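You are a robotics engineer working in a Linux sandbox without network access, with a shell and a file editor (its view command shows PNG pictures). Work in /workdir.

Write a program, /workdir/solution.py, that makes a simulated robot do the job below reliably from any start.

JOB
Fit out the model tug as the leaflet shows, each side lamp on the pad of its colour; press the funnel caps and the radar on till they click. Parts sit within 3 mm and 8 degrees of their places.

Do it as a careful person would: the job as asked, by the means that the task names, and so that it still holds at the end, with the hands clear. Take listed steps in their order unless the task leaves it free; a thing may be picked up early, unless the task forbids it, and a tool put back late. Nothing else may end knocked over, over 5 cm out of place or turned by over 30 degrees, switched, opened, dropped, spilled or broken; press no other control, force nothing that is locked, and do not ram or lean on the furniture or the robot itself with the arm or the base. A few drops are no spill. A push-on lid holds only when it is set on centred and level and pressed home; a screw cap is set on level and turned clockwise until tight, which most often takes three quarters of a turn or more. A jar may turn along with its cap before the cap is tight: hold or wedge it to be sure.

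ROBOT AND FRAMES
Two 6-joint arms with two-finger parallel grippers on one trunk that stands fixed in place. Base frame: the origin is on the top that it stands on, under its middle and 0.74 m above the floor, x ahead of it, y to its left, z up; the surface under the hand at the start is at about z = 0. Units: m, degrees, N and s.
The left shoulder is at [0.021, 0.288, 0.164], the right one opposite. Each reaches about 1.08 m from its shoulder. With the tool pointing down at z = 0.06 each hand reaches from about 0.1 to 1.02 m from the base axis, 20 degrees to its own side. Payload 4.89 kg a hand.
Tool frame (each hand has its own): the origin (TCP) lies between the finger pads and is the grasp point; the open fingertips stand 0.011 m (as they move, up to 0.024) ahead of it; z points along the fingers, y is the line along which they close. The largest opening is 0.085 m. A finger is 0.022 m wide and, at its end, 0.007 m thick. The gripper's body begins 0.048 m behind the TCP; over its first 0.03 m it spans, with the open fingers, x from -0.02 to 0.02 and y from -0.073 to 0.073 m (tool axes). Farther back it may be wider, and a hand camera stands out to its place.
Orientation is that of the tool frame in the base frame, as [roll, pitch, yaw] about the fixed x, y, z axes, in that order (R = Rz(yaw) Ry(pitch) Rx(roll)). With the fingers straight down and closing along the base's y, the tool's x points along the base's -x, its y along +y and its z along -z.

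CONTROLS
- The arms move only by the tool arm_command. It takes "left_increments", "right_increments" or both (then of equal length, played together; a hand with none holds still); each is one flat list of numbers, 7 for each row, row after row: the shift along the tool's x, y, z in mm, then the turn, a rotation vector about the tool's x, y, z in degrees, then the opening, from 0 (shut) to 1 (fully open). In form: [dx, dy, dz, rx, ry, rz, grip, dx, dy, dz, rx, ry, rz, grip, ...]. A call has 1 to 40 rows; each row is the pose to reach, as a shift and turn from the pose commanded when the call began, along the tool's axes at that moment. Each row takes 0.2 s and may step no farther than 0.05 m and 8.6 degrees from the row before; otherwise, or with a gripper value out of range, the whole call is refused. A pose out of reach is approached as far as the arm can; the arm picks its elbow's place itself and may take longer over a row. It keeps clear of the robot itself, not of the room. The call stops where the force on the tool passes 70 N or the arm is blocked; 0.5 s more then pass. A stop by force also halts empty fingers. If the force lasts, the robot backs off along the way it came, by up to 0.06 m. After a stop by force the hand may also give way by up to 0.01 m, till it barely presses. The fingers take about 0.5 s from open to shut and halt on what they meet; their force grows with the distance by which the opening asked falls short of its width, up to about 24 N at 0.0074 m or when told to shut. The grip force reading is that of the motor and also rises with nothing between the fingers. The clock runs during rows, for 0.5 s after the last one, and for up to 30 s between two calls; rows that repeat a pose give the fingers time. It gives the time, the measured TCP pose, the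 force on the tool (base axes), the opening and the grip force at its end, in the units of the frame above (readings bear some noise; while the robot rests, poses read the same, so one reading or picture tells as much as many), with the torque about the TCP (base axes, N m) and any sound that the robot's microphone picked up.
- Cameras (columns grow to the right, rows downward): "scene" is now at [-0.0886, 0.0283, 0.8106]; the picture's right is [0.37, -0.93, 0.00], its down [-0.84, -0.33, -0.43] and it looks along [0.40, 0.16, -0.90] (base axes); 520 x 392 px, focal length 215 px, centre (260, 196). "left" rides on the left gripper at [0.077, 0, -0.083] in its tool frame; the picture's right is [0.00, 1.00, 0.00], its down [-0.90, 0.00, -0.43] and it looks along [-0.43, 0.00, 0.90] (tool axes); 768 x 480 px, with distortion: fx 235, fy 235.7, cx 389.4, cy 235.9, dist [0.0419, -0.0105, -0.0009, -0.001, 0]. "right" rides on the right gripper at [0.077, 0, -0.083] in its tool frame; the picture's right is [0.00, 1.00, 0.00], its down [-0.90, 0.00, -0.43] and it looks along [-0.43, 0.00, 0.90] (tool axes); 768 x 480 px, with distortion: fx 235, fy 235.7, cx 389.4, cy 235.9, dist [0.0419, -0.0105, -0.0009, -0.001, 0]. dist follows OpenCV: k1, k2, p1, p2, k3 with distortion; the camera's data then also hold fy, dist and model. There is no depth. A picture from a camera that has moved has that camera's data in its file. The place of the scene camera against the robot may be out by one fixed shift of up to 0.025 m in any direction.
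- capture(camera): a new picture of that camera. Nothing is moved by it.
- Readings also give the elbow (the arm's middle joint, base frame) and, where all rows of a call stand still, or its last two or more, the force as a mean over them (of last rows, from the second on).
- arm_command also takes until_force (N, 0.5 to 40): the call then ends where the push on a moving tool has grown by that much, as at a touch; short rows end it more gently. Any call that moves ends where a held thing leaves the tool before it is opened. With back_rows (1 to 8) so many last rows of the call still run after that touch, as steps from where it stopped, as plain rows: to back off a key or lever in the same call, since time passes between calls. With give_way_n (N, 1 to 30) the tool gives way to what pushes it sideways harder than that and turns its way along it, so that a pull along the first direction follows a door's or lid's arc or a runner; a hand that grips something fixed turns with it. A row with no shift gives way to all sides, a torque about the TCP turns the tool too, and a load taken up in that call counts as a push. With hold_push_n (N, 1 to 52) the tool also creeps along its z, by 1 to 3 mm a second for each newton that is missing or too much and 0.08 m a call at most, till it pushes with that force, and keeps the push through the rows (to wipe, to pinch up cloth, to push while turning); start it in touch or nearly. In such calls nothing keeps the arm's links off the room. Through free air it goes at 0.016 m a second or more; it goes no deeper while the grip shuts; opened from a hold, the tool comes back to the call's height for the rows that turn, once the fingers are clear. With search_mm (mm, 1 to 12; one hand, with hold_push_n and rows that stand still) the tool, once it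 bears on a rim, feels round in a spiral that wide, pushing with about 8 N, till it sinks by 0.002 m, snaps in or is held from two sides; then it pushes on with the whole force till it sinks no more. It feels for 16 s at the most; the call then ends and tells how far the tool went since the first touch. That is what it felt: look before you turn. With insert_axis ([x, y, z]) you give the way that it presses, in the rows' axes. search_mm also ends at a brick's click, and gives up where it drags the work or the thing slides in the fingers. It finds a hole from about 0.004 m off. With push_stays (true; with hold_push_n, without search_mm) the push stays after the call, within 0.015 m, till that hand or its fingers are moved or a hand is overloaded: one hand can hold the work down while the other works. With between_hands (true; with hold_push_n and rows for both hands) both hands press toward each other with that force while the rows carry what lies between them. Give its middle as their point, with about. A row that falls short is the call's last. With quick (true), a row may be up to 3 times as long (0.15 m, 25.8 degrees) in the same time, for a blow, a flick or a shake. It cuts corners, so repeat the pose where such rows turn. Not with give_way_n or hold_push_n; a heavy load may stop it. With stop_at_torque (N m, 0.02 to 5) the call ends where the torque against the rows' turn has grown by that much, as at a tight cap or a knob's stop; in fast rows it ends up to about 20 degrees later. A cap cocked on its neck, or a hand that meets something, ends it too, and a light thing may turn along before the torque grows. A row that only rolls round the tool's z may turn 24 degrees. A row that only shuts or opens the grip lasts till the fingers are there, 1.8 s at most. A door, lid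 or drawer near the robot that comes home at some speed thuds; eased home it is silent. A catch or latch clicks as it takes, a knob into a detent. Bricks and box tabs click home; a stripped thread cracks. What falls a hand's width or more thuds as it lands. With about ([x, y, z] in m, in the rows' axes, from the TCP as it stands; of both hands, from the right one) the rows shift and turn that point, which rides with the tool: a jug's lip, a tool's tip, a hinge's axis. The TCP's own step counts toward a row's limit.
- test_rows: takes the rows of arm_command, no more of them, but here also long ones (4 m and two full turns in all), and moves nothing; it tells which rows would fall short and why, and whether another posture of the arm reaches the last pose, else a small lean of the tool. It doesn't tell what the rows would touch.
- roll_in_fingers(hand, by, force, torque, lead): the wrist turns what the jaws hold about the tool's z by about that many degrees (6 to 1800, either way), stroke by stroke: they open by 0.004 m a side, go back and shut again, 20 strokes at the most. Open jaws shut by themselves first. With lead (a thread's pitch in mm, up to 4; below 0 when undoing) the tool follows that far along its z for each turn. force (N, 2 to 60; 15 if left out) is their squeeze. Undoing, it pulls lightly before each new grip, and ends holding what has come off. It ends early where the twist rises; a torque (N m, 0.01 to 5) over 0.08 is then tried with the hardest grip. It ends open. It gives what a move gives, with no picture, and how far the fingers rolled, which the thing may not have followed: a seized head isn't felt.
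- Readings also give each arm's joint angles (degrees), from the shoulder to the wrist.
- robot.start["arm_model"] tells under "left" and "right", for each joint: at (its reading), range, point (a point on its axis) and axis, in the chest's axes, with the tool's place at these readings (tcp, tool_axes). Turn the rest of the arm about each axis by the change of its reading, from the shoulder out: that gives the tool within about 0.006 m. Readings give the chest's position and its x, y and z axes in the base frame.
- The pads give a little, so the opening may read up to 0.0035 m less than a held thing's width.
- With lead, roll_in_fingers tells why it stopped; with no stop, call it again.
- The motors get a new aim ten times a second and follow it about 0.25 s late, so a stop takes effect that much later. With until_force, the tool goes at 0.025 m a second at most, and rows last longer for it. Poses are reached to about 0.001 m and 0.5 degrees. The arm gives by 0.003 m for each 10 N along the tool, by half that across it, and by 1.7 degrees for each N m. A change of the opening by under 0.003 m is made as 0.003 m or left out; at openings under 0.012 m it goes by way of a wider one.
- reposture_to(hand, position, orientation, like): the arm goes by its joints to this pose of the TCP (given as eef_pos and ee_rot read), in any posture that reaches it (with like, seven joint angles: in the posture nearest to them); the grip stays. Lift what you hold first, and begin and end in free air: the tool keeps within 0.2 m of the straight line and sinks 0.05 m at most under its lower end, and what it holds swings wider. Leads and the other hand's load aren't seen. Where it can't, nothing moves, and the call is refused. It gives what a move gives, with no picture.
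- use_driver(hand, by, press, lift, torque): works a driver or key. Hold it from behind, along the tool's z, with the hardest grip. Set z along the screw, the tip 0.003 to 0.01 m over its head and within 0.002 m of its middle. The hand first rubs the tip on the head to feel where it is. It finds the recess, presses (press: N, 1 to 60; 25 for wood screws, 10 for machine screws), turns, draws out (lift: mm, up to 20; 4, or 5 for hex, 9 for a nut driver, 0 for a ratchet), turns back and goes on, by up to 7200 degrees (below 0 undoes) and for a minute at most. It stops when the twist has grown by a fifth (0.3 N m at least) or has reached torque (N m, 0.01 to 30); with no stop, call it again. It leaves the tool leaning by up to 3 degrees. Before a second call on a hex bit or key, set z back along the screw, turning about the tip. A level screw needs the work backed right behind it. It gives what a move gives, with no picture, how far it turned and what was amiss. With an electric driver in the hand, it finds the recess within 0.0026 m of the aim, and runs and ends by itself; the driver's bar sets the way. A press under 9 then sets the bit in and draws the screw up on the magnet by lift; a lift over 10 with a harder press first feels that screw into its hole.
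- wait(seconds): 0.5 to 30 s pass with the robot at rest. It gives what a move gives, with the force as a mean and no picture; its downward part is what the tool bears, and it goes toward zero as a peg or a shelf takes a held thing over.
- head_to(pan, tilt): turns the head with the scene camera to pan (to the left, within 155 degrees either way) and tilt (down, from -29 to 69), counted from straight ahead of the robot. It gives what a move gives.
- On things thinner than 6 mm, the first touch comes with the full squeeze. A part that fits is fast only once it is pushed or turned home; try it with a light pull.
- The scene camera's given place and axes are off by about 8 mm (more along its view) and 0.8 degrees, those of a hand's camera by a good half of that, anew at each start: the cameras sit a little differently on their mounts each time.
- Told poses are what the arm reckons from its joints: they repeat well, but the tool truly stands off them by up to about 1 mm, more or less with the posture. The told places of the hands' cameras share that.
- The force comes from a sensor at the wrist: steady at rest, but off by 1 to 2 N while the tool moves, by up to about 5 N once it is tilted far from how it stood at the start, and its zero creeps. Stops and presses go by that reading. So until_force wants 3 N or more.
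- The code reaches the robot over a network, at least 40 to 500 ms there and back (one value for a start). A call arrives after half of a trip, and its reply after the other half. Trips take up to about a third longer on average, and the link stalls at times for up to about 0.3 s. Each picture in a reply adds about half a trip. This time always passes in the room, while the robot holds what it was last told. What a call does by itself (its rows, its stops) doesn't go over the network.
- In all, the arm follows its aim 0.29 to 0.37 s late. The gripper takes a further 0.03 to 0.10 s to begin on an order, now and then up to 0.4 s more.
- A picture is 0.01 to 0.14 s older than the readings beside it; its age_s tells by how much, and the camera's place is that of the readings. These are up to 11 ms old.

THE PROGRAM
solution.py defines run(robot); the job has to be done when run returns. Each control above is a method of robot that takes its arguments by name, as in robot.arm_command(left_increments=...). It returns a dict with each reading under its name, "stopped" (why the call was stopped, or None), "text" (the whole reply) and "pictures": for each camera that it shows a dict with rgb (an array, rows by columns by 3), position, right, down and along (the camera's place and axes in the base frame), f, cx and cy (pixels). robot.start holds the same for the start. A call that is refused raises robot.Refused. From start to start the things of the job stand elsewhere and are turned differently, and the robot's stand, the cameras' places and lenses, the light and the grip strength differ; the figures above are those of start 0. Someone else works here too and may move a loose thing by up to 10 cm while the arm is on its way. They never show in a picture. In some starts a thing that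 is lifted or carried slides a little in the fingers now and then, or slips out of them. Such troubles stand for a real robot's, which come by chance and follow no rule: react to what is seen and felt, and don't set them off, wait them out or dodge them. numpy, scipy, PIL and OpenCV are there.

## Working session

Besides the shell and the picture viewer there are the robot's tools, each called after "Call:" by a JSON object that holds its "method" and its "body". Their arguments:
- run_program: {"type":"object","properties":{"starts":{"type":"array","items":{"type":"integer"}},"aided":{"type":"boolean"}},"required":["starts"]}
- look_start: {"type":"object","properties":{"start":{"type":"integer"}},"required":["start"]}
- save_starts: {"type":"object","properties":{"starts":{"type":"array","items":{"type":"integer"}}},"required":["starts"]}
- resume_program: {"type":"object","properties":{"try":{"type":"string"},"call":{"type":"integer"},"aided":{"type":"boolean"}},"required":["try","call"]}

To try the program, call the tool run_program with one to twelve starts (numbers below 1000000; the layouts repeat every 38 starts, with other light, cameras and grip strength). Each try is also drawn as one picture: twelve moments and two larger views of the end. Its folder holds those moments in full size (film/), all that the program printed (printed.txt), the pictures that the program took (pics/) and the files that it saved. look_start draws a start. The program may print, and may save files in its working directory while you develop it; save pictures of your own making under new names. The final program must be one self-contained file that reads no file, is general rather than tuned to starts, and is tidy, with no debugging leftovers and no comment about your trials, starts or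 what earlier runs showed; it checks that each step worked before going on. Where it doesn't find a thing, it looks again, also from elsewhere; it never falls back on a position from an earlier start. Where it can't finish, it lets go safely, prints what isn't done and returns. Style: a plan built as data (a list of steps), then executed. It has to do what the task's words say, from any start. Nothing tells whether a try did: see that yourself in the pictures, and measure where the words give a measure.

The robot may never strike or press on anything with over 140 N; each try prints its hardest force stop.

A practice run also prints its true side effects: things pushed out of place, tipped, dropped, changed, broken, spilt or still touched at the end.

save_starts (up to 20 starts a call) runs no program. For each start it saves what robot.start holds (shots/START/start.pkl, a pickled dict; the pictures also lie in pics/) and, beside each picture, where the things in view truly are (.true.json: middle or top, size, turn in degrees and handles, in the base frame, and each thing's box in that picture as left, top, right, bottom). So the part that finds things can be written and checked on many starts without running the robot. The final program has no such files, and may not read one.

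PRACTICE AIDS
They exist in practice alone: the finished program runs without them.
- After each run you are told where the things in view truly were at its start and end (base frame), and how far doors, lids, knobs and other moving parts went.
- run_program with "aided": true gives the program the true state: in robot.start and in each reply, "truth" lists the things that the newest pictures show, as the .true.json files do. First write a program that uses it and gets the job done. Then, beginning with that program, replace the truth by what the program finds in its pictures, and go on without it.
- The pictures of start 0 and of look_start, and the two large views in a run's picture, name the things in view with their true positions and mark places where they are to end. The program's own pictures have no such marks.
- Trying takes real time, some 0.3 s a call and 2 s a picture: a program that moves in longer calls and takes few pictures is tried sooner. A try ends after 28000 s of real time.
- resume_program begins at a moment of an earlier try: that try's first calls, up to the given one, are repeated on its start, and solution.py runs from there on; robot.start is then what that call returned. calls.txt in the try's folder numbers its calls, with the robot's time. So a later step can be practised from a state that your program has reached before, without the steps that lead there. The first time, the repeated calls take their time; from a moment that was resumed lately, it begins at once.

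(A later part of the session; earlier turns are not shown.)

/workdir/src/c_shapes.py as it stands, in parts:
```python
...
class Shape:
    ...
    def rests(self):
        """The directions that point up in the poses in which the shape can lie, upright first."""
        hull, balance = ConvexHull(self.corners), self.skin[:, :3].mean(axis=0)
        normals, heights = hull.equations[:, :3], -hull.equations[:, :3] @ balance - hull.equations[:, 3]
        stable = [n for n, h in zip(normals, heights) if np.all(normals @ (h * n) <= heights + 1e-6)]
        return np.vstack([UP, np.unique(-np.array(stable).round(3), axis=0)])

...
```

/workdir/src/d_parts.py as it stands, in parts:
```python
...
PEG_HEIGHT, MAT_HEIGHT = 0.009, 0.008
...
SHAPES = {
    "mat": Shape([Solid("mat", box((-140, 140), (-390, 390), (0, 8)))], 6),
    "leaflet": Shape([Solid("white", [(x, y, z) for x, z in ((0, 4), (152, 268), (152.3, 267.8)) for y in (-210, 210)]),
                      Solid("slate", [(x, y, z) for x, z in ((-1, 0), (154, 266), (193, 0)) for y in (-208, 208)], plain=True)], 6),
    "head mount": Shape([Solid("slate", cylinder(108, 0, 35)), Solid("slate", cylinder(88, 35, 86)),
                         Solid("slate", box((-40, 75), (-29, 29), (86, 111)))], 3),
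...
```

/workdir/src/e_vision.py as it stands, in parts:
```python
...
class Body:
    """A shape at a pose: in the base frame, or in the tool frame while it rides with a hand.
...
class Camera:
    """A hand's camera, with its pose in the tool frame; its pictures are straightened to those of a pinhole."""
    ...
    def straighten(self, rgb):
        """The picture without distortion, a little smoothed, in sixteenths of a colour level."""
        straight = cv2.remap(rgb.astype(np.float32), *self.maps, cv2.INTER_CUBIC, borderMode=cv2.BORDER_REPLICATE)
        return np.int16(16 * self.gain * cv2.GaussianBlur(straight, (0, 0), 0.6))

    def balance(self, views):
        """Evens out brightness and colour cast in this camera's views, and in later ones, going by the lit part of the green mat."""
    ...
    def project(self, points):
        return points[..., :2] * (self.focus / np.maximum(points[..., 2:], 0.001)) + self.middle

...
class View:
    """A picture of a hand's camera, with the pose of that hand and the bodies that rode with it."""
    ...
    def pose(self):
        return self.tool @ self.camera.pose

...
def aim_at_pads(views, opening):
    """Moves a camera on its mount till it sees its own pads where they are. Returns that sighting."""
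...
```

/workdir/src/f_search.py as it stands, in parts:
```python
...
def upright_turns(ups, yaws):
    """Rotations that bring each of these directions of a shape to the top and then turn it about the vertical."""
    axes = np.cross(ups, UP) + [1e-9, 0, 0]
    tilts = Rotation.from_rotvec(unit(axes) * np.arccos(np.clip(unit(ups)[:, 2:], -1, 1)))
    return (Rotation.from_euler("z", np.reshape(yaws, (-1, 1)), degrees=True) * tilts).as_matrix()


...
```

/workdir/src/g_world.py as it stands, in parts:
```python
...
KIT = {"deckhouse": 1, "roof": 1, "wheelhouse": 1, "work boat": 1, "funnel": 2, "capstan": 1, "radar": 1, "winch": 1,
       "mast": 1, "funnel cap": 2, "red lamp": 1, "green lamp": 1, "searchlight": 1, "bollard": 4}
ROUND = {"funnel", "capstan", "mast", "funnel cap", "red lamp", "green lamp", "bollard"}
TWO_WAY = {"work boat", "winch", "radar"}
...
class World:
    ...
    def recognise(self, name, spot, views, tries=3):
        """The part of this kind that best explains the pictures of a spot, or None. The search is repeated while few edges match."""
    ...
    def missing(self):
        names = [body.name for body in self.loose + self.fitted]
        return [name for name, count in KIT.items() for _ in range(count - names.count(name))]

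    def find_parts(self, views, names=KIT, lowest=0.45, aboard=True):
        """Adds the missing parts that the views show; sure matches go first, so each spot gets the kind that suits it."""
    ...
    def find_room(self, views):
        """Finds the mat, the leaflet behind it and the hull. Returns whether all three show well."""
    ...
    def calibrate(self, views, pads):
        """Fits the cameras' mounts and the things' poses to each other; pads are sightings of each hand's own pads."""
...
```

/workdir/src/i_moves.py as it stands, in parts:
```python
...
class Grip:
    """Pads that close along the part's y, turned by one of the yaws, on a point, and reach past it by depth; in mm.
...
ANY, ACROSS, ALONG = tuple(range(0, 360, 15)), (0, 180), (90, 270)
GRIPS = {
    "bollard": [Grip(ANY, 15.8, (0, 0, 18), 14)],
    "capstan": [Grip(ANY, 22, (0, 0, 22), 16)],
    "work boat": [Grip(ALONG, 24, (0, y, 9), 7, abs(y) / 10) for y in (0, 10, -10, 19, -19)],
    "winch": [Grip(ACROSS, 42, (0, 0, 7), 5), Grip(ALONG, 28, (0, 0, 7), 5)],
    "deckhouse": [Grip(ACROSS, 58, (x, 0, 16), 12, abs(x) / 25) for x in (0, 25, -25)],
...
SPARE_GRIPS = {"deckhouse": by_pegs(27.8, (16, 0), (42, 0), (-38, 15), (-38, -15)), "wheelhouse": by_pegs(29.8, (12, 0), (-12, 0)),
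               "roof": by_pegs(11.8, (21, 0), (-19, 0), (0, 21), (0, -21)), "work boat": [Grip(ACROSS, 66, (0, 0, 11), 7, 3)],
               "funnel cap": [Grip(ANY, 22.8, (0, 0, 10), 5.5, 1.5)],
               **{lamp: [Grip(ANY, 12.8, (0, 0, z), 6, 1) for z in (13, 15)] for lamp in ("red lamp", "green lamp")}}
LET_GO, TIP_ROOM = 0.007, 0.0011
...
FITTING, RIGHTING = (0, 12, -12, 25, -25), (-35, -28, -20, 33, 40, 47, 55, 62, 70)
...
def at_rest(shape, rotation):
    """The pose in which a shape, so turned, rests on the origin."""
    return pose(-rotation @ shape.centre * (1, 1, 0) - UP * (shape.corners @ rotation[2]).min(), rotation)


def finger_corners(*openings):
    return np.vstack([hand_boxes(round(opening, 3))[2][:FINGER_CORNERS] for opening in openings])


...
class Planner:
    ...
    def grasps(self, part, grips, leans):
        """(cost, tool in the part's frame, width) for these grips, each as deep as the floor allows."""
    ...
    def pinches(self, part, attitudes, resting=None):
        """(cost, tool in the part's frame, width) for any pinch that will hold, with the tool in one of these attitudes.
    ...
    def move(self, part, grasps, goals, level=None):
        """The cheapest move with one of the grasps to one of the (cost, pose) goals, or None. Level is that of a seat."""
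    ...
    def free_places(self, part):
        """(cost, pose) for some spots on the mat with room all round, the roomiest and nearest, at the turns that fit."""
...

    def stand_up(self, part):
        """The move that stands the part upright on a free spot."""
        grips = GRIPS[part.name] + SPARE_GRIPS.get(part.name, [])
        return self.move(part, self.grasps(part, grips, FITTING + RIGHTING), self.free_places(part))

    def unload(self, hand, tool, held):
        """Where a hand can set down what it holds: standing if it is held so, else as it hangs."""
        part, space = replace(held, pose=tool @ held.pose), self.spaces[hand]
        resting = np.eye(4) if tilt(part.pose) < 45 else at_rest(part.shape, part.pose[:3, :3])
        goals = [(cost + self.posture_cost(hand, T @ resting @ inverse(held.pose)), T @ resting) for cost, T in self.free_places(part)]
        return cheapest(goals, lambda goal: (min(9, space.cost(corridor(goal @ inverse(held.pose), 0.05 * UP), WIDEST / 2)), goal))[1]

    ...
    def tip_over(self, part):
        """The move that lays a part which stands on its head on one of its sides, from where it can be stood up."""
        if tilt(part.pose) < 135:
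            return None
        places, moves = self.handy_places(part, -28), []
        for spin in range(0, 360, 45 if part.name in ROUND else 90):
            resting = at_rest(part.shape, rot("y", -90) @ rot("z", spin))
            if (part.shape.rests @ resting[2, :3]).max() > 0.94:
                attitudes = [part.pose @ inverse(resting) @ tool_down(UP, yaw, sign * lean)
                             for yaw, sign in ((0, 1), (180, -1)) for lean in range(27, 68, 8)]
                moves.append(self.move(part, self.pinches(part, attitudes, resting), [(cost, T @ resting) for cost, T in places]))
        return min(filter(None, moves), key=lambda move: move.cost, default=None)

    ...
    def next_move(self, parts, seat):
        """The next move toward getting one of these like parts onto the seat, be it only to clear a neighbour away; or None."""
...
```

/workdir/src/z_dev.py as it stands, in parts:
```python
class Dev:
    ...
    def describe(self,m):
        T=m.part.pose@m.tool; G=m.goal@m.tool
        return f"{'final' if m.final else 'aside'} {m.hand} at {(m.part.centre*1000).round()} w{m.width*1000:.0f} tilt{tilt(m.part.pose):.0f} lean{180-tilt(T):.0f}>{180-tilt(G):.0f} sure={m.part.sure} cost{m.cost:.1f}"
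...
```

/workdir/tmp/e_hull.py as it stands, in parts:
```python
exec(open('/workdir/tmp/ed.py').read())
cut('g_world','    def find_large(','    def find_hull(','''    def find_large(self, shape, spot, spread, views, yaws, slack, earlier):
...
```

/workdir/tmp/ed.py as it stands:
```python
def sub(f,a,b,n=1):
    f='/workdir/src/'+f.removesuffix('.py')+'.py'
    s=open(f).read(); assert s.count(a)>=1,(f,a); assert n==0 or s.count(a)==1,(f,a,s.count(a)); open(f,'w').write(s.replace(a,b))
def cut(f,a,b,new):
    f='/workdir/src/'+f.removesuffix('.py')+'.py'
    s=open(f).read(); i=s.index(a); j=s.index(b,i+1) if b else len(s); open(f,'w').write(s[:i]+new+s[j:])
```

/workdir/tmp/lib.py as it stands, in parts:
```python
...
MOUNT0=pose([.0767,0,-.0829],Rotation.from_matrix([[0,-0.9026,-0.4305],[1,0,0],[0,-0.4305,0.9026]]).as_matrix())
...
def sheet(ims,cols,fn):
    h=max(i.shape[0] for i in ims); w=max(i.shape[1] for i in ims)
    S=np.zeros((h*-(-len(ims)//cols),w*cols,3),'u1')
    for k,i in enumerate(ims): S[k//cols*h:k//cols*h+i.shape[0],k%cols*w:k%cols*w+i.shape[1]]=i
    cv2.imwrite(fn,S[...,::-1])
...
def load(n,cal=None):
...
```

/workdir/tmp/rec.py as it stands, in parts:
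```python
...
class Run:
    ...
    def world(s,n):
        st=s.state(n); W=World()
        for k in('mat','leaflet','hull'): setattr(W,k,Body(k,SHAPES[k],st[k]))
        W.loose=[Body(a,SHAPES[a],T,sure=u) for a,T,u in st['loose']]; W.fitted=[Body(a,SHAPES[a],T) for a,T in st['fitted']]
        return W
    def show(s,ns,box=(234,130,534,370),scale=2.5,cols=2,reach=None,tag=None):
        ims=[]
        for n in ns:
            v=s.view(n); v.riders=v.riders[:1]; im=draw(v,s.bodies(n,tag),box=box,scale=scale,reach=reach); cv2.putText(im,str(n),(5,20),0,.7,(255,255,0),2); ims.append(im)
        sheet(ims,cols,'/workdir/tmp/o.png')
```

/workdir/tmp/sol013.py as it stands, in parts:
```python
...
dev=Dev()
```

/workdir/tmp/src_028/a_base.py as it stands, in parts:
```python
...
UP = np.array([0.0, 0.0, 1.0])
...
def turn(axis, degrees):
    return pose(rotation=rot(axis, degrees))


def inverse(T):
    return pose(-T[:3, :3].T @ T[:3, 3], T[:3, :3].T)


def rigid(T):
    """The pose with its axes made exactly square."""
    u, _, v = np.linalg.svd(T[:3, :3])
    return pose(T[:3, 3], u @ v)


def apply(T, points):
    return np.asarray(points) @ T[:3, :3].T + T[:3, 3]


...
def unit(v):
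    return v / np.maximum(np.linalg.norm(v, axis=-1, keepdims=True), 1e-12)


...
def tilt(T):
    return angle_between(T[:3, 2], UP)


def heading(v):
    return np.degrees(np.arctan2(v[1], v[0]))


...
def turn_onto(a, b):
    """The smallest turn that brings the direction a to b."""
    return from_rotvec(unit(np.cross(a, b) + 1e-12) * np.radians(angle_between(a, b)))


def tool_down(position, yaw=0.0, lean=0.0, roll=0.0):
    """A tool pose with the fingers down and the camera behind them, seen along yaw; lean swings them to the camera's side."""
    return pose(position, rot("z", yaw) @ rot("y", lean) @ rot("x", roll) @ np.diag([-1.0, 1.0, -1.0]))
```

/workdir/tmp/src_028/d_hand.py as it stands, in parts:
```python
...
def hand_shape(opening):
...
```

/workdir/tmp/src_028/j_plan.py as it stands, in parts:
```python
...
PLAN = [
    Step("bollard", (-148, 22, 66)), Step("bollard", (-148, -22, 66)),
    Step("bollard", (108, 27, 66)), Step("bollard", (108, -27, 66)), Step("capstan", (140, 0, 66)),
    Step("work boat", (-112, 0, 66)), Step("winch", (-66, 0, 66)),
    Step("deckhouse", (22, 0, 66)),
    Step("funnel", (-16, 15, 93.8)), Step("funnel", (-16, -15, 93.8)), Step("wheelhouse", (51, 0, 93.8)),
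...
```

```bash
cd /workdir && export OMP_NUM_THREADS=1; sed -n 58,66p src/d_parts.py; cat > tmp/w1.py <<'EOF'
exec(open('/workdir/tmp/lib.py').read())
import json
from PIL import Image
D='/workdir/runs/034_start327/'
caps=[l.split() for l in open(D+'calls.txt') if 'capture' in l]
files=sorted((f for f in glob.glob(D+'pics/*.png') if '/000_' not in f),key=lambda f:int(os.path.basename(f).split('_')[0]))
print(len(caps),len(files))
def V(f):
    p=json.load(open(f[:-3]+'json')); p['rgb']=np.array(Image.open(f).convert('RGB'))
    T=pose(p['position'],np.c_[p['right'],p['down'],p['along']]); cam=Camera(p,np.eye(4)); tool=cam.pose@inverse(MOUNT0); cam.pose=MOUNT0.copy()
    v=View(cam.straighten(p['rgb']),cam,tool,[]); v.name=os.path.basename(f)[:-4]; return v
if __name__=='__main__':
  for c,f in zip(caps,files):
    if float(c[1])>560:
        p=json.load(open(f[:-3]+'json')); T=rigid(pose(p['position'],np.c_[p['right'],p['down'],p['along']]))@inverse(MOUNT0)
        print(c[0],c[1],os.path.basename(f),(T[:3,3]*1000).round(),'lean %.0f'%(180-tilt(T)),'yhead %.0f'%heading(T[:3,1]))
EOF
python3 tmp/w1.py
```

```text
                   *pegs(11.8, 9, [(-19, 0), (21, 0), (0, 21), (0, -21)])]),
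    "wheelhouse": wheelhouse_shape(),
    "work boat": boat_shape(),
    "winch": Shape([Solid("slate", prism(both_sides([(-14, 19), (-12, 21), (12, 21), (14, 19)]), 0, 12.2)),
                    *(Solid("slate", box((-9.5, 9.5), (side * 15.2, side * 18.6), (12.2, 31.3))) for side in (-1, 1)),
                    Solid("rope", cylinder(15, -15.2, 15.2, at=(0, 0, 22.6), axis="y"))]),
    "funnel": Shape([Solid("yellow", cylinder(22, 0, 39.7)), Solid("red", cylinder(22.2, 25.8, 32.5)), *pegs(39.7, 8)]),
    "capstan": Shape([Solid("red", cylinder(17.6, 0, 17)), Solid("red", lathe([(7.8, 17), (11.1, 22.7), (6, 24.3), (0, 25)]))]),
    "mast": Shape([Solid("white", cylinder(17.3, 0, 15.3)), Solid("white", lathe([(5.8, 15.3), (4.7, 52)])),
237 237
247 570.2 288_right.png [352. 414.  91.] lean 12 yhead -120
249 575.0 290_right.png [332. 404.  91.] lean 12 yhead 150
251 579.7 292_right.png [322. 423.  92.] lean 12 yhead 60
254 590.4 296_right.png [336. 420.  89.] lean 0 yhead 165
258 598.1 300_right.png [336. 420.  35.] lean 0 yhead 165
265 612.1 307_right.png [400. 334.  92.] lean 5 yhead 150
267 616.8 310_right.png [380. 336.  91.] lean 12 yhead 60
270 626.6 313_right.png [406. 342.  90.] lean 12 yhead -60
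272 636.5 315_right.png [326. 305.  88.] lean 12 yhead -60
275 643.9 318_right.png [310. 280.  87.] lean 12 yhead 150
277 648.7 320_right.png [300. 299.  87.] lean 12 yhead 60
280 659.0 324_right.png [315. 293.  89.] lean 0 yhead 150
284 666.9 328_right.png [315. 294.  35.] lean 0 yhead 150
287 673.8 331_right.png [356.  56.  91.] lean 13 yhead 155
293 686.5 337_right.png [359.  58.  91.] lean 5 yhead 150
295 691.2 340_right.png [339.  59.  89.] lean 12 yhead 60
297 696.0 342_right.png [359.  69.  89.] lean 12 yhead -30
301 709.7 346_right.png [351.  50.  90.] lean 0 yhead 150
305 717.7 350_right.png [351.  50.  35.] lean 0 yhead 150
308 723.2 353_right.png [374.  -3.  91.] lean 13 yhead 179
314 736.2 360_right.png [376.  23.  85.] lean 25 yhead -180
316 739.7 362_right.png [370. -20.  89.] lean 12 yhead 150
318 744.5 364_right.png [359.  -1.  89.] lean 12 yhead 60
321 755.3 367_right.png [374. -11.  90.] lean 0 yhead -180
325 763.4 371_right.png [374. -10.  35.] lean 0 yhead -180
328 770.0 375_right.png [355.  55.  92.] lean 13 yhead 152
334 782.7 381_right.png [359.  57.  90.] lean 5 yhead 150
336 787.5 383_right.png [339.  59.  89.] lean 12 yhead 60
338 792.2 385_right.png [358.  69.  89.] lean 12 yhead -30
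342 806.0 389_right.png [351.  50.  90.] lean 0 yhead 150
346 813.7 394_right.png [351.  50.  35.] lean 0 yhead 150
349 819.2 397_right.png [374.  -3.  91.] lean 15 yhead 179
355 832.0 403_right.png [377.  23.  85.] lean 25 yhead -180
357 835.5 405_right.png [369. -20.  89.] lean 12 yhead 150
359 840.3 407_right.png [359.  -1.  89.] lean 12 yhead 60
362 851.1 410_right.png [374. -10.  90.] lean 0 yhead -180
366 859.1 415_right.png [374. -10.  35.] lean 0 yhead -180
369 864.9 418_right.png [354.  57.  91.] lean 12 yhead -180
375 877.5 424_right.png [357.  59.  89.] lean 5 yhead 179
377 882.3 426_right.png [339.  51.  89.] lean 12 yhead 90
379 887.2 428_right.png [351.  69.  88.] lean 12 yhead -0
383 900.9 433_right.png [354.  50.  90.] lean 0 yhead 180
387 908.8 437_right.png [354.  51.  36.] lean 0 yhead -180
390 914.2 440_right.png [375.  -4.  91.] lean 12 yhead 150
396 927.7 446_right.png [183. -40. 148.] lean 5 yhead 150
398 931.7 448_right.png [178. 212. 151.] lean 5 yhead 150
400 934.6 450_right.png [205. 181. 152.] lean 5 yhead 150
402 937.5 452_right.png [152. 179. 146.] lean 5 yhead 150
404 941.7 454_right.png [205. -76. 151.] lean 5 yhead 150
406 944.8 456_right.png [161. -77. 146.] lean 5 yhead 150
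408 949.3 459_right.png [379.  -3.  90.] lean 5 yhead 150
410 954.0 461_right.png [360.  -2.  89.] lean 12 yhead 60
412 958.8 463_right.png [379.   8.  89.] lean 12 yhead -30
416 972.4 467_right.png [373. -10.  90.] lean 0 yhead 150
420 980.5 471_right.png [372. -10.  34.] lean 1 yhead 150
423 986.9 474_right.png [354.  55.  91.] lean 13 yhead 180
429 999.9 481_right.png [357.  82.  84.] lean 25 yhead 180
431 1003.5 483_right.png [349.  39.  89.] lean 12 yhead 150
433 1008.3 485_right.png [340.  59.  89.] lean 12 yhead 60
436 1019.3 488_right.png [354.  49.  90.] lean 0 yhead 180
440 1026.7 492_right.png [354.  49.  35.] lean 0 yhead 180
447 1038.9 499_right.png [376.   6.  92.] lean 5 yhead 150
449 1043.7 501_right.png [356.   8.  90.] lean 12 yhead 60
451 1048.5 503_right.png [375.  18.  91.] lean 12 yhead -30
455 1074.0 508_right.png [356.  13.  88.] lean 47 yhead 164
459 1081.6 512_right.png [356.  13.  34.] lean 47 yhead 164
463 1091.2 516_right.png [355.  44.  87.] lean 41 yhead -180
469 1108.0 522_right.png [350.  40.  88.] lean 12 yhead 150
471 1111.1 524_right.png [371.  77.  84.] lean 25 yhead 150
473 1116.1 526_right.png [340.  59.  89.] lean 12 yhead 60
476 1127.5 530_right.png [354.  52.  90.] lean 0 yhead 180
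478 1130.3 532_right.png [354.  51.  91.] lean 7 yhead -180
480 1136.3 534_right.png [354.  53.  91.] lean 0 yhead 180
484 1144.1 538_right.png [355.  53.  36.] lean 0 yhead 180
487 1149.7 541_right.png [373.  -7.  90.] lean 2 yhead 180
493 1162.3 547_right.png [377.   0.  90.] lean 5 yhead 180
495 1167.0 549_right.png [359.  -9.  89.] lean 12 yhead 90
497 1171.8 551_right.png [370.  10.  89.] lean 12 yhead -0
501 1185.6 556_right.png [373.  -3.  90.] lean 0 yhead 180
505 1193.3 560_right.png [374.  -3.  35.] lean 0 yhead 180
508 1198.1 563_right.png [354.  50.  89.] lean 11 yhead 180
514 1213.7 569_right.png [357.  41.  89.] lean 12 yhead 180
516 1217.2 571_right.png [371.  78.  84.] lean 25 yhead 150
518 1221.4 573_right.png [338.  52.  88.] lean 12 yhead 90
521 1235.4 576_right.png [354.  54.  89.] lean 1 yhead 180
523 1238.1 578_right.png [354.  52.  90.] lean 6 yhead -178
525 1240.6 580_right.png [353.  52.  91.] lean 9 yhead -177
528 1248.2 584_right.png [354.  54.  91.] lean 0 yhead 180
532 1255.7 588_right.png [354.  54.  36.] lean 0 yhead 180
535 1261.4 591_right.png [374.  -6.  91.] lean 1 yhead 180
541 1273.8 597_right.png [377.   0.  90.] lean 5 yhead 180
543 1278.5 599_right.png [359.  -8.  88.] lean 12 yhead 90
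545 1283.3 601_right.png [370.  10.  89.] lean 12 yhead 0
549 1296.8 605_right.png [377.  -4.  89.] lean 0 yhead 180
553 1304.3 609_right.png [377.  -4.  35.] lean 0 yhead -180
556 1309.2 612_right.png [354.  50.  91.] lean 12 yhead -177
562 1325.0 619_right.png [356.  39.  88.] lean 12 yhead 180
564 1328.8 621_right.png [370.  78.  85.] lean 25 yhead 150
566 1333.0 623_right.png [338.  51.  89.] lean 12 yhead 90
568 1337.6 625_right.png [165. -53. 146.] lean 12 yhead 120
570 1341.7 627_right.png [161. 199. 150.] lean 12 yhead 120
572 1344.7 629_right.png [189. 167. 150.] lean 12 yhead 120
574 1348.2 631_right.png [142. 162. 144.] lean 12 yhead 150
576 1352.2 633_right.png [205. -75. 150.] lean 5 yhead 150
578 1355.2 635_right.png [160. -76. 146.] lean 5 yhead 150
581 1364.5 638_right.png [354.  52.  89.] lean 0 yhead 180
583 1367.0 640_right.png [354.  51.  90.] lean 4 yhead -179
585 1369.8 642_right.png [354.  51.  91.] lean 10 yhead -179
588 1377.4 645_right.png [354.  54.  92.] lean 0 yhead 180
592 1384.8 650_right.png [354.  54.  36.] lean 1 yhead 180
595 1390.5 653_right.png [374.  -7.  92.] lean 1 yhead 180
601 1403.0 659_right.png [377.   1.  90.] lean 5 yhead 180
603 1407.8 661_right.png [359.  -8.  89.] lean 12 yhead 90
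605 1412.6 663_right.png [371.  10.  89.] lean 12 yhead 0
609 1426.0 667_right.png [374.  -3.  90.] lean 0 yhead 180
613 1433.7 671_right.png [374.  -3.  35.] lean 0 yhead 180
616 1438.5 674_right.png [354.  52.  90.] lean 11 yhead -180
622 1454.3 680_right.png [357.  40.  89.] lean 12 yhead 180
624 1458.0 683_right.png [371.  78.  84.] lean 25 yhead 150
626 1462.1 685_right.png [339.  52.  89.] lean 12 yhead 90
629 1472.0 688_right.png [354.  53.  90.] lean 0 yhead 180
631 1474.8 690_right.png [355.  52.  91.] lean 7 yhead 180
634 1482.3 693_right.png [354.  54.  91.] lean 0 yhead 180
638 1490.7 697_right.png [355.  54.  36.] lean 0 yhead 180
641 1496.4 700_right.png [374.  -6.  91.] lean 0 yhead 180
647 1509.3 706_right.png [378.  -1.  91.] lean 5 yhead 180
649 1514.1 708_right.png [360.  -9.  89.] lean 12 yhead 90
651 1518.8 710_right.png [371.  10.  89.] lean 12 yhead -0
655 1532.2 714_right.png [374.  -3.  90.] lean 0 yhead -180
659 1540.5 719_right.png [374.  -3.  35.] lean 1 yhead -180
662 1545.3 722_right.png [354.  50.  91.] lean 12 yhead -180
668 1561.3 728_right.png [356.  39.  89.] lean 12 yhead 180
670 1564.9 730_right.png [370.  77.  84.] lean 25 yhead 150
672 1569.1 732_right.png [339.  52.  88.] lean 12 yhead 90
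675 1579.9 735_right.png [354.  52.  88.] lean 0 yhead 180
677 1582.4 737_right.png [354.  51.  89.] lean 4 yhead 180
679 1585.2 739_right.png [353.  51.  90.] lean 10 yhead 180
681 1591.4 741_right.png [354.  53.  91.] lean 0 yhead 180
685 1599.8 745_right.png [354.  53.  37.] lean 0 yhead 180
688 1605.3 748_right.png [374.  -6.  92.] lean 1 yhead 180
694 1618.1 755_right.png [377.   0.  90.] lean 5 yhead 180
696 1622.8 757_right.png [358.  -8.  89.] lean 12 yhead 90
698 1627.6 759_right.png [370.  10.  89.] lean 12 yhead 0
702 1641.1 763_right.png [374.  -3.  90.] lean 0 yhead 180
706 1649.1 767_right.png [374.  -3.  35.] lean 0 yhead 180
709 1654.0 770_right.png [353.  50.  91.] lean 11 yhead -180
715 1669.7 776_right.png [357.  40.  88.] lean 12 yhead 180
717 1673.1 778_right.png [370.  78.  84.] lean 25 yhead 150
719 1677.3 780_right.png [339.  51.  88.] lean 12 yhead 90
722 1690.6 783_right.png [354.  53.  89.] lean 0 yhead 180
724 1693.1 785_right.png [353.  51.  90.] lean 3 yhead -179
726 1695.6 787_right.png [353.  51.  91.] lean 9 yhead -180
728 1699.9 789_right.png [180. -37. 148.] lean 5 yhead 180
730 1704.0 792_right.png [175. 214. 150.] lean 5 yhead 180
732 1707.0 794_right.png [203. 182. 152.] lean 5 yhead 180
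734 1709.9 796_right.png [150. 182. 145.] lean 5 yhead 180
736 1714.1 798_right.png [202. -72. 150.] lean 5 yhead 180
738 1717.2 800_right.png [159. -74. 146.] lean 5 yhead 180
```

```bash
cd /workdir && export OMP_NUM_THREADS=1; cat > tmp/w2.py <<'EOF'
__name__='x'
exec(open('/workdir/tmp/w1.py').read())
def crop(name,centre,size=300):
    v=V(D+'pics/%s_right.png'%name); p=apply(inverse(v.pose),np.array(centre)); c=v.camera.project(p); r=0.04*v.camera.focus/p[2]; s=size/2/r
    im=cv2.warpAffine((255*(v.rgb/255.)**.7).astype('u1'),np.array([[s,0,-(c[0]-r)*s],[0,s,-(c[1]-r)*s]]),(size,size),flags=cv2.INTER_CUBIC); cv2.putText(im,name,(5,20),0,.7,(255,255,0),2); return im
L=[('288',(.362,.457,.02)),('290',(.362,.457,.02)),('296',(.35,.44,.02)),('300',(.34,.43,.02)),('318',(.315,.294,.02)),('324',(.315,.294,.02)),('328',(.315,.294,.02)),('331',(.356,.056,.075)),('337',(.354,.055,.02)),('340',(.354,.055,.02)),('346',(.354,.055,.02)),('350',(.354,.055,.02)),
('776',(.354,.055,.02)),('778',(.354,.055,.02)),('780',(.354,.055,.02)),('783',(.354,.055,.02))]
sheet([crop(*a) for a in L],4,'/workdir/tmp/o.png')
EOF
python3 tmp/w2.py
```

```text
237 237
```

View /workdir/tmp/o.png

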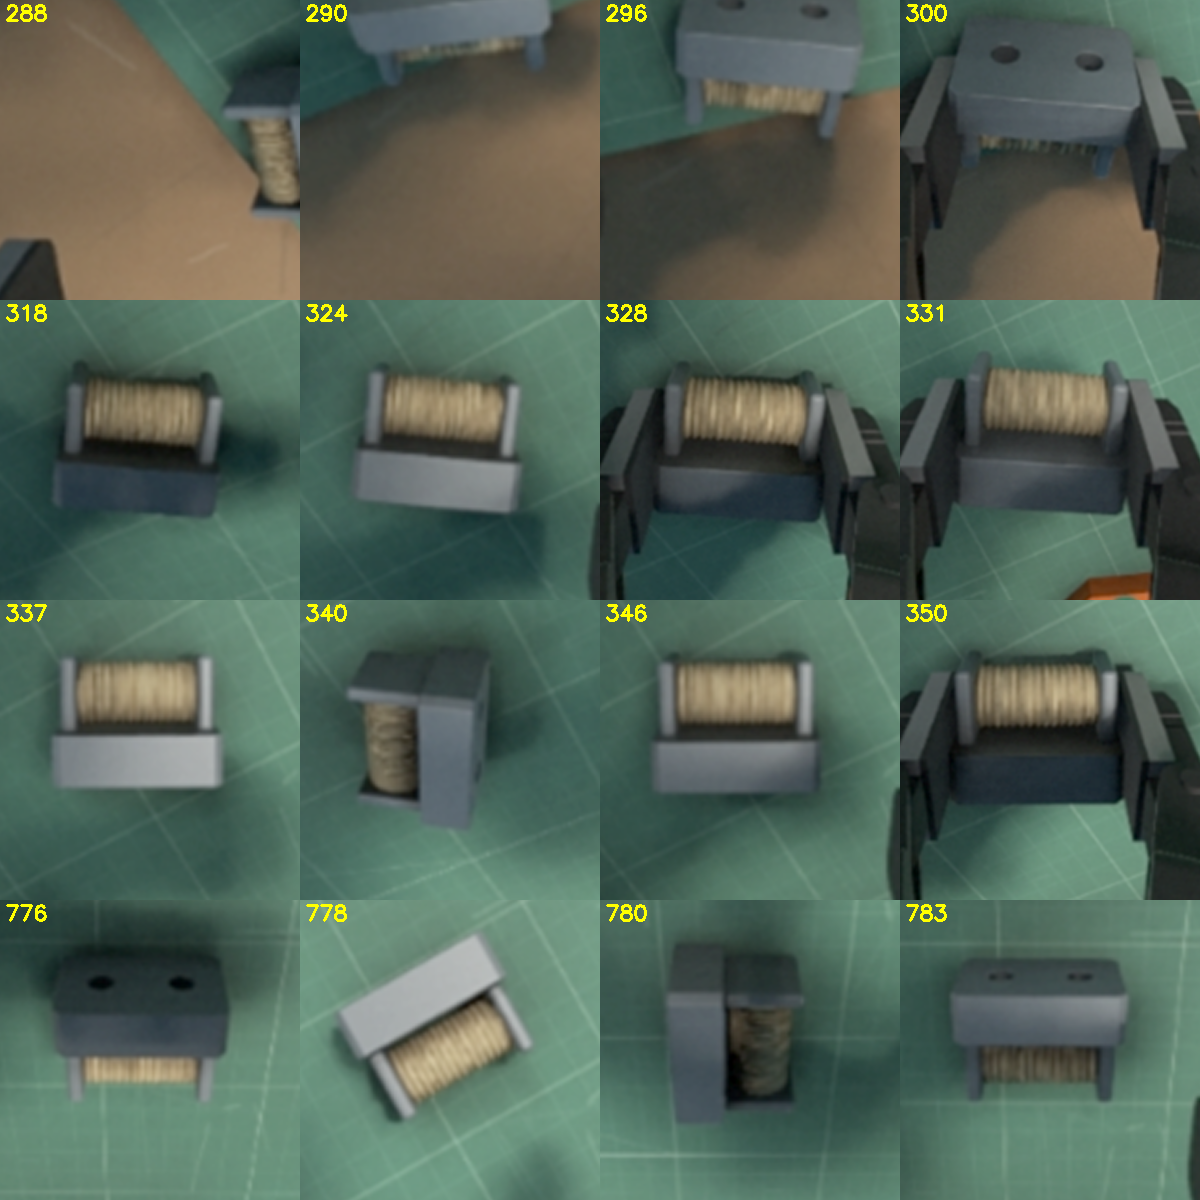

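```bash
cd /workdir && export OMP_NUM_THREADS=1; cat > tmp/w3.py <<'EOF'
__name__='x'
exec(open('/workdir/tmp/w1.py').read())
CAM={}
def VV(f,width=.085):
    p=json.load(open(f[:-3]+'json')); p['rgb']=np.array(Image.open(f).convert('RGB')); h='left' if 'left' in os.path.basename(f) else 'right'
    T=rigid(pose(p['position'],np.c_[p['right'],p['down'],p['along']]))
    if h not in CAM: CAM[h]=Camera(p,np.eye(4)); CAM[h].pose=MOUNT0.copy()
    v=View(CAM[h].straighten(p['rgb']),CAM[h],T@inverse(MOUNT0),[Body('hand',hand_shape(width),np.eye(4),True)]); v.name=os.path.basename(f)[:-4]; return v
def P(n): return VV(glob.glob(D+'pics/%03d_*.png'%n)[0])
if os.path.exists('/workdir/tmp/w327.pkl'):
    cams,st=pickle.load(open('/workdir/tmp/w327.pkl','rb')); VV(files[0]); VV(files[1]); W=World()
    for h in cams: CAM[h].pose,CAM[h].gain=cams[h]
    for k in('mat','leaflet','hull'): setattr(W,k,Body(k,SHAPES[k],st[k]))
    W.loose=[Body(a,SHAPES[a],T,sure=True,can_wait=True) for a,T in st['loose']]
else:
    A=[VV(f) for f in files[:20]]; print([v.name for v in A]); W=World()
    for c in CAM.values(): c.balance(A)
    views=A[2:]; pads=[aim_at_pads([v for v in views if v.camera is c],.085) for c in CAM.values()]
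    for _ in range(2): W.find_room(A[:2]+views[::2]); W.calibrate(views,pads)
    W.find_parts(views,aboard=False); W.calibrate(views,pads)
    print(W.missing(),[(b.name,(b.centre*1000).round(),round(tilt(b.pose))) for b in W.loose])
    pickle.dump(({h:(c.pose,c.gain) for h,c in CAM.items()},dict(mat=W.mat.pose,leaflet=W.leaflet.pose,hull=W.hull.pose,loose=[(b.name,b.pose) for b in W.loose])),open('/workdir/tmp/w327.pkl','wb'))
EOF
python3 tmp/w3.py; cat > tmp/w4.py <<'EOF'
exec(open('/workdir/tmp/w3.py').read())
W.loose=[b for b in W.loose if b.name not in('bollard','capstan','work boat','winch')]
seat=W.hull.pose@[s for s in PLAN if s.part=='winch'][0].place
print('rests',SHAPES['winch'].rests)
for ns,spot in (((288,290,292),(.336,.42,.02)),((315,318,320),(.315,.294,.02)),((337,340,342),(.354,.055,.02)),((360,362,364),(.374,-.005,.02)),((424,426,428),(.354,.055,.02)),((499,501,503),(.374,0,.02)),((522,524,526),(.354,.055,.02)),((547,549,551),(.374,0,.02)),((776,778,780),(.354,.055,.02))):
    vs=[P(n) for n in ns]; b=W.recognise('winch',np.array(spot),vs,8); b.views=vs; b.sure=True
    print(ns,'mark %.2f edges %.2f'%(b.mark,b.edges),(b.centre*1000).round(1),'tilt %.0f'%tilt(b.pose),'up in part',b.pose[2,:3],'zhead %.0f'%heading(b.pose[:3,2]),'low %.1f'%(1000*apply(b.pose,b.shape.corners)[:,2].min()))
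    W.loose.append(b); pl=Planner(W,'right',[])
    print('   grasps',len(list(pl.grasps(b,GRIPS['winch'],FITTING+RIGHTING))),[f'{k}: '+str((m:=getattr(pl,k)(b)) and dev.describe(m)) for k in('stand_up','shift')],flush=True); W.loose.remove(b)
EOF
python3 tmp/w4.py
```

```text
237 237
['005_right', '007_left', '010_left', '012_left', '015_left', '017_left', '020_left', '022_left', '025_left', '029_left', '031_left', '036_right', '039_right', '042_right', '044_right', '047_right', '049_right', '052_right', '056_right', '058_right']
[] [('bollard', array([368., -11.,  18.]), 0), ('deckhouse', array([207., 338.,  26.]), 0), ('capstan', array([273., -88.,  20.]), 0), ('bollard', array([ 465., -264.,   18.]), 0), ('roof', array([375., 188.,  18.]), 0), ('funnel', array([ 343., -325.,   30.]), 0), ('funnel cap', array([ 201., -268.,   15.]), 1), ('mast', array([ 474., -302.,   39.]), 0), ('radar', array([ 486., -124.,    9.]), 83), ('funnel cap', array([ 216., -326.,   15.]), 0), ('searchlight', array([277., -20.,  21.]), 0), ('green lamp', array([ 321., -236.,   18.]), 0), ('funnel', array([ 119., -152.,   24.]), 0), ('red lamp', array([ 472., -169.,   18.]), 0), ('wheelhouse', array([449., 396.,  27.]), 0), ('bollard', array([491., -30.,   8.]), 83), ('bollard', array([ 492., -209.,   10.]), 0), ('winch', array([361., 456.,  20.]), 29), ('work boat', array([379., 300.,  17.]), 0)]
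237 237
rests [[ 0.    0.    1.  ]
 [-0.97 -0.   -0.23]
 [-0.   -0.99 -0.12]
 [ 0.    0.   -1.  ]
 [-0.   -0.    1.  ]
 [ 0.    0.99 -0.12]
 [ 0.97 -0.   -0.23]]
(288, 290, 292) mark 0.98 edges 0.22 [337.  420.9  19.8] tilt 102 up in part [ 0.98 -0.   -0.21] zhead 69 low 6.8
   grasps 0 ['stand_up: None', 'shift: aside right at [337. 421.  20.] w43 tilt102 lean0>12 sure=True cost0.2']
(315, 318, 320) mark 0.96 edges 0.22 [314.7 294.   19.9] tilt 103 up in part [-0.98  0.   -0.22] zhead -126 low 6.9
   grasps 1 ['stand_up: None', 'shift: aside right at [315. 294.  20.] w43 tilt103 lean0>13 sure=True cost-0.4']
(337, 340, 342) mark 1.04 edges 0.25 [351.8  50.7  19.9] tilt 102 up in part [-0.98 -0.   -0.2 ] zhead -120 low 6.9
   grasps 0 ['stand_up: None', 'shift: aside right at [352.  51.  20.] w42 tilt102 lean0>12 sure=True cost-0.2']
(360, 362, 364) mark 0.99 edges 0.25 [374.1  -9.6  19.9] tilt 102 up in part [-0.98  0.01 -0.22] zhead -91 low 6.8
   grasps 1 ['stand_up: None', 'shift: aside right at [374. -10.  20.] w42 tilt102 lean0>12 sure=True cost-0.3']
(424, 426, 428) mark 0.99 edges 0.20 [354.2  51.   19.9] tilt 101 up in part [-0.98  0.   -0.2 ] zhead -89 low 6.8
   grasps 1 ['stand_up: None', 'shift: aside right at [354.  51.  20.] w42 tilt101 lean0>11 sure=True cost-0.3']
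(499, 501, 503) mark 0.80 edges 0.31 [353.2   2.9  22.6] tilt 180 up in part [-0.    0.01 -1.  ] zhead 133 low 6.7
   grasps 0 ['stand_up: None', 'shift: aside right at [353.   3.  23.] w42 tilt180 lean0>0 sure=True cost-0.8']
(522, 524, 526) mark 0.93 edges 0.16 [354.6  53.2  21.5] tilt 99 up in part [-0.99 -0.   -0.16] zhead 90 low 8.2
   grasps 3 ['stand_up: None', 'shift: aside right at [355.  53.  22.] w42 tilt99 lean0>9 sure=True cost-0.3']
(547, 549, 551) mark 0.97 edges 0.24 [373.9  -2.2  19.6] tilt 103 up in part [-0.98 -0.01 -0.22] zhead 90 low 6.6
   grasps 0 ['stand_up: None', 'shift: aside right at [374.  -2.  20.] w42 tilt103 lean0>13 sure=True cost-0.3']
(776, 778, 780) mark 0.93 edges 0.15 [353.6  52.5  20.2] tilt 98 up in part [ 0.99  0.01 -0.15] zhead 89 low 6.6
   grasps 1 ['stand_up: None', 'shift: aside right at [354.  53.  20.] w42 tilt98 lean0>8 sure=True cost-0.3']
```

```bash
cd /workdir && export OMP_NUM_THREADS=1; cat > tmp/chain.py <<'EOF'
exec(open('/workdir/tmp/rec.py').read())
BALANCE=0
rng=np.random.default_rng(int(os.environ.get('SEED',1)))
RUNS=[Run(r) for r in ('033_start316/','033_start320/','027_start295/')]
def settle(shape,T):
    up=shape.rests[np.argmax(shape.rests@T[2,:3])]; R=turn_onto(T[:3,:3]@unit(up),UP)@T[:3,:3]
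    return pose((*apply(T,shape.centre)[:2],MAT_HEIGHT))@at_rest(shape,R)
def classes(name):
    S=SHAPES[name]; out=[]
    for r in S.rests[1:]:
        if r[2]>.97: continue
        key=(round(float(r[2]),1),) if name in ROUND else tuple(np.round(np.r_[abs(r[0]) if name in TWO_WAY else r[0],abs(r[1]),r[2]]*2.5))
        if key not in [k for k,_ in out]: out.append((key,r))
    return [r for _,r in out]
for name in sys.argv[1:] or KIT:
    k=[i for i,s in enumerate(PLAN) if s.part==name][0]; S=SHAPES[name]
    for r in classes(name):
        res=[]; t=time.time()
        for trial in range(int(os.environ.get('N',2))):
            R=RUNS[rng.integers(3)]; W=R.world(R.states[k]['n']); W.loose=[b for b in W.loose if b.name!=name]
            for b in W.loose: b.can_wait=True
            pts=np.vstack([apply(b.pose,b.shape.cloud) for b in W.bodies])
            while True:
                spot=apply(W.mat.pose,(rng.uniform(-.1,.1),rng.uniform(-.3,.3),0)); spot[2]=MAT_HEIGHT
                if np.linalg.norm(pts[:,:2]-spot[:2],axis=1).min()>S.radius+.015: break
            part=Body(name,S,pose(spot)@at_rest(S,upright_turns(unit(r)[None],[rng.uniform(0,360)])[0]),sure=True,can_wait=True); W.loose.append(part)
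            seq=[]
            for n in range(5):
                m=Planner(W,'right',[]).next_move([part],W.hull.pose@PLAN[k].place)
                if m is None: seq.append('NONE'); break
                if m.final: seq.append('ok'); break
                seq.append(('' if m.part is part else 'nb')+'%.0f'%tilt(m.goal)); m.part.pose=settle(m.part.shape,m.goal)
            res.append('>'.join(seq))
        print('' if all(x.endswith('ok') for x in res) else 'FAIL',name,r,res,'%.0fs'%(time.time()-t),flush=True)
EOF
timeout 570 python3 tmp/chain.py
```

```text
 deckhouse [-1.  0.  0.] ['0>ok', '0>ok'] 2s
 deckhouse [ 0. -1.  0.] ['0>ok', '0>ok'] 2s
 deckhouse [-0. -0. -1.] ['90>0>ok', '90>0>ok'] 9s
 deckhouse [ 1. -0. -0.] ['0>ok', '0>ok'] 1s
 roof [-1.  0.  0.] ['0>ok', '0>ok'] 2s
 roof [-0.66 -0.75 -0.  ] ['0>ok', '0>ok'] 3s
 roof [ 0. -1.  0.] ['0>ok', '0>ok'] 1s
 roof [ 0.  0. -1.] ['90>0>ok', '90>0>ok'] 15s
 roof [ 1. -0. -0.] ['0>ok', '0>ok'] 1s
 wheelhouse [-1.  0.  0.] ['0>ok', '0>ok'] 1s
 wheelhouse [-0.71 -0.71  0.  ] ['0>ok', '90>0>ok'] 5s
 wheelhouse [-0.58 -0.   -0.81] ['90>0>ok', '90>0>ok'] 20s
 wheelhouse [-0. -1. -0.] ['0>ok', '0>ok'] 3s
 wheelhouse [-0.   -0.35 -0.94] ['90>0>ok', '90>0>ok'] 20s
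 wheelhouse [ 0.  0. -1.] ['90>0>ok', '90>0>ok'] 16s
 wheelhouse [ 0.62  0.   -0.79] ['90>0>ok', '90>0>ok'] 18s
 wheelhouse [1. 0. 0.] ['0>ok', '0>ok'] 2s
 work boat [-1.  0. -0.] ['0>ok', '90>0>ok'] 4s
 work boat [-0.79  0.   -0.62] ['90>0>ok', '90>0>ok'] 12s
 work boat [-0. -0. -1.] ['90>90>90>0>ok', '90>0>ok'] 15s
 funnel [-0.99 -0.13  0.  ] ['0>ok', '90>0>ok'] 6s
 funnel [-0.  0. -1.] ['90>0>ok', '90>0>ok'] 38s
 capstan [-0.99 -0.13  0.1 ] ['0>ok', '0>ok'] 2s
 capstan [-0.12 -0.01 -0.99] ['90>0>ok', '90>0>ok'] 32s
 radar [-0.99 -0.13  0.  ] ['0>ok', '0>ok'] 2s
 radar [-0.86  0.   -0.51] ['90>0>ok', '90>0>ok'] 36s
 radar [-0.1  -0.75  0.65] ['0>ok', '0>ok'] 1s
 radar [-0. -0. -1.] ['90>0>ok', '90>0>ok'] 6s
FAIL winch [-0.97 -0.   -0.23] ['90>90>90>90>90', '90>90>90>90>90'] 33s
FAIL winch [-0.   -0.99 -0.12] ['90>90>90>90>90', '90>0>ok'] 20s
FAIL winch [ 0.  0. -1.] ['90>0>ok', '90>90>90>90>90'] 28s
 mast [-0.99 -0.13  0.01] ['90>0>ok', '90>0>ok'] 10s
 mast [ 0. -0. -1.] ['90>0>ok', '90>0>ok'] 35s
 funnel cap [-0.99 -0.13  0.  ] ['0>ok', '90>0>ok'] 5s
 funnel cap [-0.54 -0.07 -0.84] ['90>0>ok', '90>0>ok'] 16s
 funnel cap [ 0. -0. -1.] ['90>0>ok', '90>0>ok'] 28s
 red lamp [-0.99 -0.13  0.  ] ['0>ok', '0>ok'] 1s
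 red lamp [ 0. -0. -1.] ['90>0>ok', '90>0>ok'] 31s
 green lamp [-0.99 -0.13  0.  ] ['90>0>ok', '90>0>ok'] 8s
 green lamp [ 0. -0. -1.] ['90>0>ok', '90>0>ok'] 24s
 searchlight [-1.  0.  0.] ['0>ok', '90>0>ok'] 5s
 searchlight [ 0. -1.  0.] ['90>0>ok', '0>ok'] 4s
 searchlight [-0.   -0.13 -0.99] ['90>0>ok', '90>0>ok'] 14s
FAIL searchlight [ 0.53 -0.85  0.03] ['90>90>90>90>90', '90>90>90>90>90'] 27s
```

```bash
cd /workdir && export OMP_NUM_THREADS=1; sed -n 64,79p src/d_parts.py; grep -n "def tool_down" -A6 src/a_base.py; python3 - <<'EOF'
exec(open('/workdir/tmp/lib.py').read())
print(SHAPES['searchlight'].rests, SHAPES['searchlight'].centre)
EOF
```

```text
    "funnel": Shape([Solid("yellow", cylinder(22, 0, 39.7)), Solid("red", cylinder(22.2, 25.8, 32.5)), *pegs(39.7, 8)]),
    "capstan": Shape([Solid("red", cylinder(17.6, 0, 17)), Solid("red", lathe([(7.8, 17), (11.1, 22.7), (6, 24.3), (0, 25)]))]),
    "mast": Shape([Solid("white", cylinder(17.3, 0, 15.3)), Solid("white", lathe([(5.8, 15.3), (4.7, 52)])),
                   Solid("white", cylinder(18.2, 52, 55)), *pegs(55, 7.5)]),
    "radar": Shape([Solid("slate", cylinder(16, 0, 13)), Solid("blue", box((-3.8, 3.8), (-18.8, 18.8), (13, 20)))], 1.2),
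    "funnel cap": Shape([Solid("black", cylinder(22.8, 0, 11.8)), Solid("black", cylinder(10, 11.8, 15.9))], 1.2),
    "searchlight": Shape([Solid("brass", cylinder(13.8, 0, 13.3)),
                          Solid("brass", lathe([(4.9, -6.4), (6.9, -3.2), (6.9, 6.4)], at=(0, 0, 19.6), axis="x")),
                          Solid("white", cylinder(12.2, 6.4, 6.9, at=(0, 0, 19.6), axis="x"))], 1.2),
    "bollard": Shape([Solid("black", cylinder(12.6, 0, 16)), Solid("black", lathe([(6.3, 16), (8, 18.5), (5.1, 19.5), (0, 20)]))], 1.2),
    "red lamp": lamp_shape("red"),
    "green lamp": lamp_shape("green"),
}
# Where the sockets are in the foot of a part that has more than the one in its middle.
SOCKETS = {"work boat": both_sides([(0, 16)]), "winch": both_sides([(0, 10)]),
           "deckhouse": [(-40, 0), (40, 0)], "wheelhouse": [(-13, 0), (13, 0)], "roof": [(-12, 0), (12, 0)]}
108:def tool_down(position, yaw=0.0, lean=0.0, roll=0.0):
109-    """A tool pose with the fingers down and the camera behind them, seen along yaw; lean swings them to the camera's side."""
110-    return pose(position, rot("z", yaw) @ rot("y", lean) @ rot("x", roll) @ np.diag([-1.0, 1.0, -1.0]))
[[ 0.    0.    1.  ]
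 [-1.    0.    0.  ]
 [ 0.   -1.    0.  ]
 [-0.   -0.13 -0.99]
 [-0.   -0.    1.  ]
 [-0.    0.13 -0.99]
 [ 0.    1.    0.  ]
 [ 0.53 -0.85  0.03]
 [ 0.53  0.85  0.03]
 [ 0.79 -0.61  0.06]
 [ 0.79  0.61  0.06]
 [ 0.99 -0.1  -0.  ]
 [ 0.99  0.1   0.  ]] [0.   0.   0.01]
```

```bash
cd /workdir && export OMP_NUM_THREADS=1; cat > tmp/e_up.py <<'EOF'
exec(open('/workdir/tmp/ed.py').read())
sub('i_moves','''               "funnel cap": [Grip(ANY, 22.8, (0, 0, 10), 5.5, 1.5)],
''','''               "winch": [Grip(ACROSS, 42, (0, 0, 13), 9, 1), Grip(ALONG, 28, (0, 0, 13), 9, 1)],
               "funnel cap": [Grip(ANY, 22.8, (0, 0, 10), 5.5, 1.5)],
''')
cut('i_moves','    def stand_up(','    def unload(','''    def stand_up(self, part):
        """The move that stands the part upright on a free spot; where none of its grips suits the way it lies, any pinch will do."""
        grasps = list(self.grasps(part, GRIPS[part.name] + SPARE_GRIPS.get(part.name, []), FITTING + RIGHTING))
        if not grasps and 45 < tilt(part.pose) < 135:
            grasps = self.pinches(part, slants(part.pose @ turn("z", heading(part.pose[2, :3]) + 180)), np.eye(4))
        return self.move(part, grasps, self.free_places(part))

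''')
sub('i_moves','''                attitudes = [part.pose @ inverse(resting) @ tool_down(UP, yaw, sign * lean)
                             for yaw, sign in ((0, 1), (180, -1)) for lean in range(27, 68, 8)]
                moves.append(self.move(part, self.pinches(part, attitudes, resting), [(cost, T @ resting) for cost, T in places]))
''','''                grasps = self.pinches(part, slants(part.pose @ inverse(resting)), resting)
                moves.append(self.move(part, grasps, [(cost, T @ resting) for cost, T in places]))
''')
sub('i_moves','''def finger_corners(''','''def slants(frame):
    """Attitudes of the tool that close along the frame's y and point down its z, and along its x, at various leans."""
    return [frame @ tool_down(UP, yaw, sign * lean) for yaw, sign in ((0, 1), (180, -1)) for lean in range(27, 68, 8)]


def finger_corners(''')
EOF
python3 tmp/e_up.py; python3 - <<'EOF'
exec(open('/workdir/tmp/lib.py').read())
print([T[:3,2].round(2) for T in slants(np.eye(4))])
S=SHAPES['searchlight']; T=at_rest(S,upright_turns(unit(S.rests[7])[None],[33])[0]); print([round(a[2,2],2) for a in slants(T@turn('z',heading(T[2,:3])+180))],[round(a[2,2],2) for a in slants(T@turn('z',heading(T[2,:3])))])
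EOF
```

```text
[array([-0.45,  0.  , -0.89]), array([-0.57,  0.  , -0.82]), array([-0.68,  0.  , -0.73]), array([-0.78,  0.  , -0.63]), array([-0.86,  0.  , -0.52]), array([-0.92,  0.  , -0.39]), array([-0.45,  0.  , -0.89]), array([-0.57,  0.  , -0.82]), array([-0.68,  0.  , -0.73]), array([-0.78,  0.  , -0.63]), array([-0.86,  0.  , -0.52]), array([-0.92,  0.  , -0.39])]
[np.float64(0.42), np.float64(0.55), np.float64(0.66), np.float64(0.76), np.float64(0.84), np.float64(0.91), np.float64(0.42), np.float64(0.55), np.float64(0.66), np.float64(0.76), np.float64(0.84), np.float64(0.91)] [np.float64(-0.48), np.float64(-0.6), np.float64(-0.71), np.float64(-0.8), np.float64(-0.87), np.float64(-0.93), np.float64(-0.48), np.float64(-0.6), np.float64(-0.71), np.float64(-0.8), np.float64(-0.87), np.float64(-0.93)]
```

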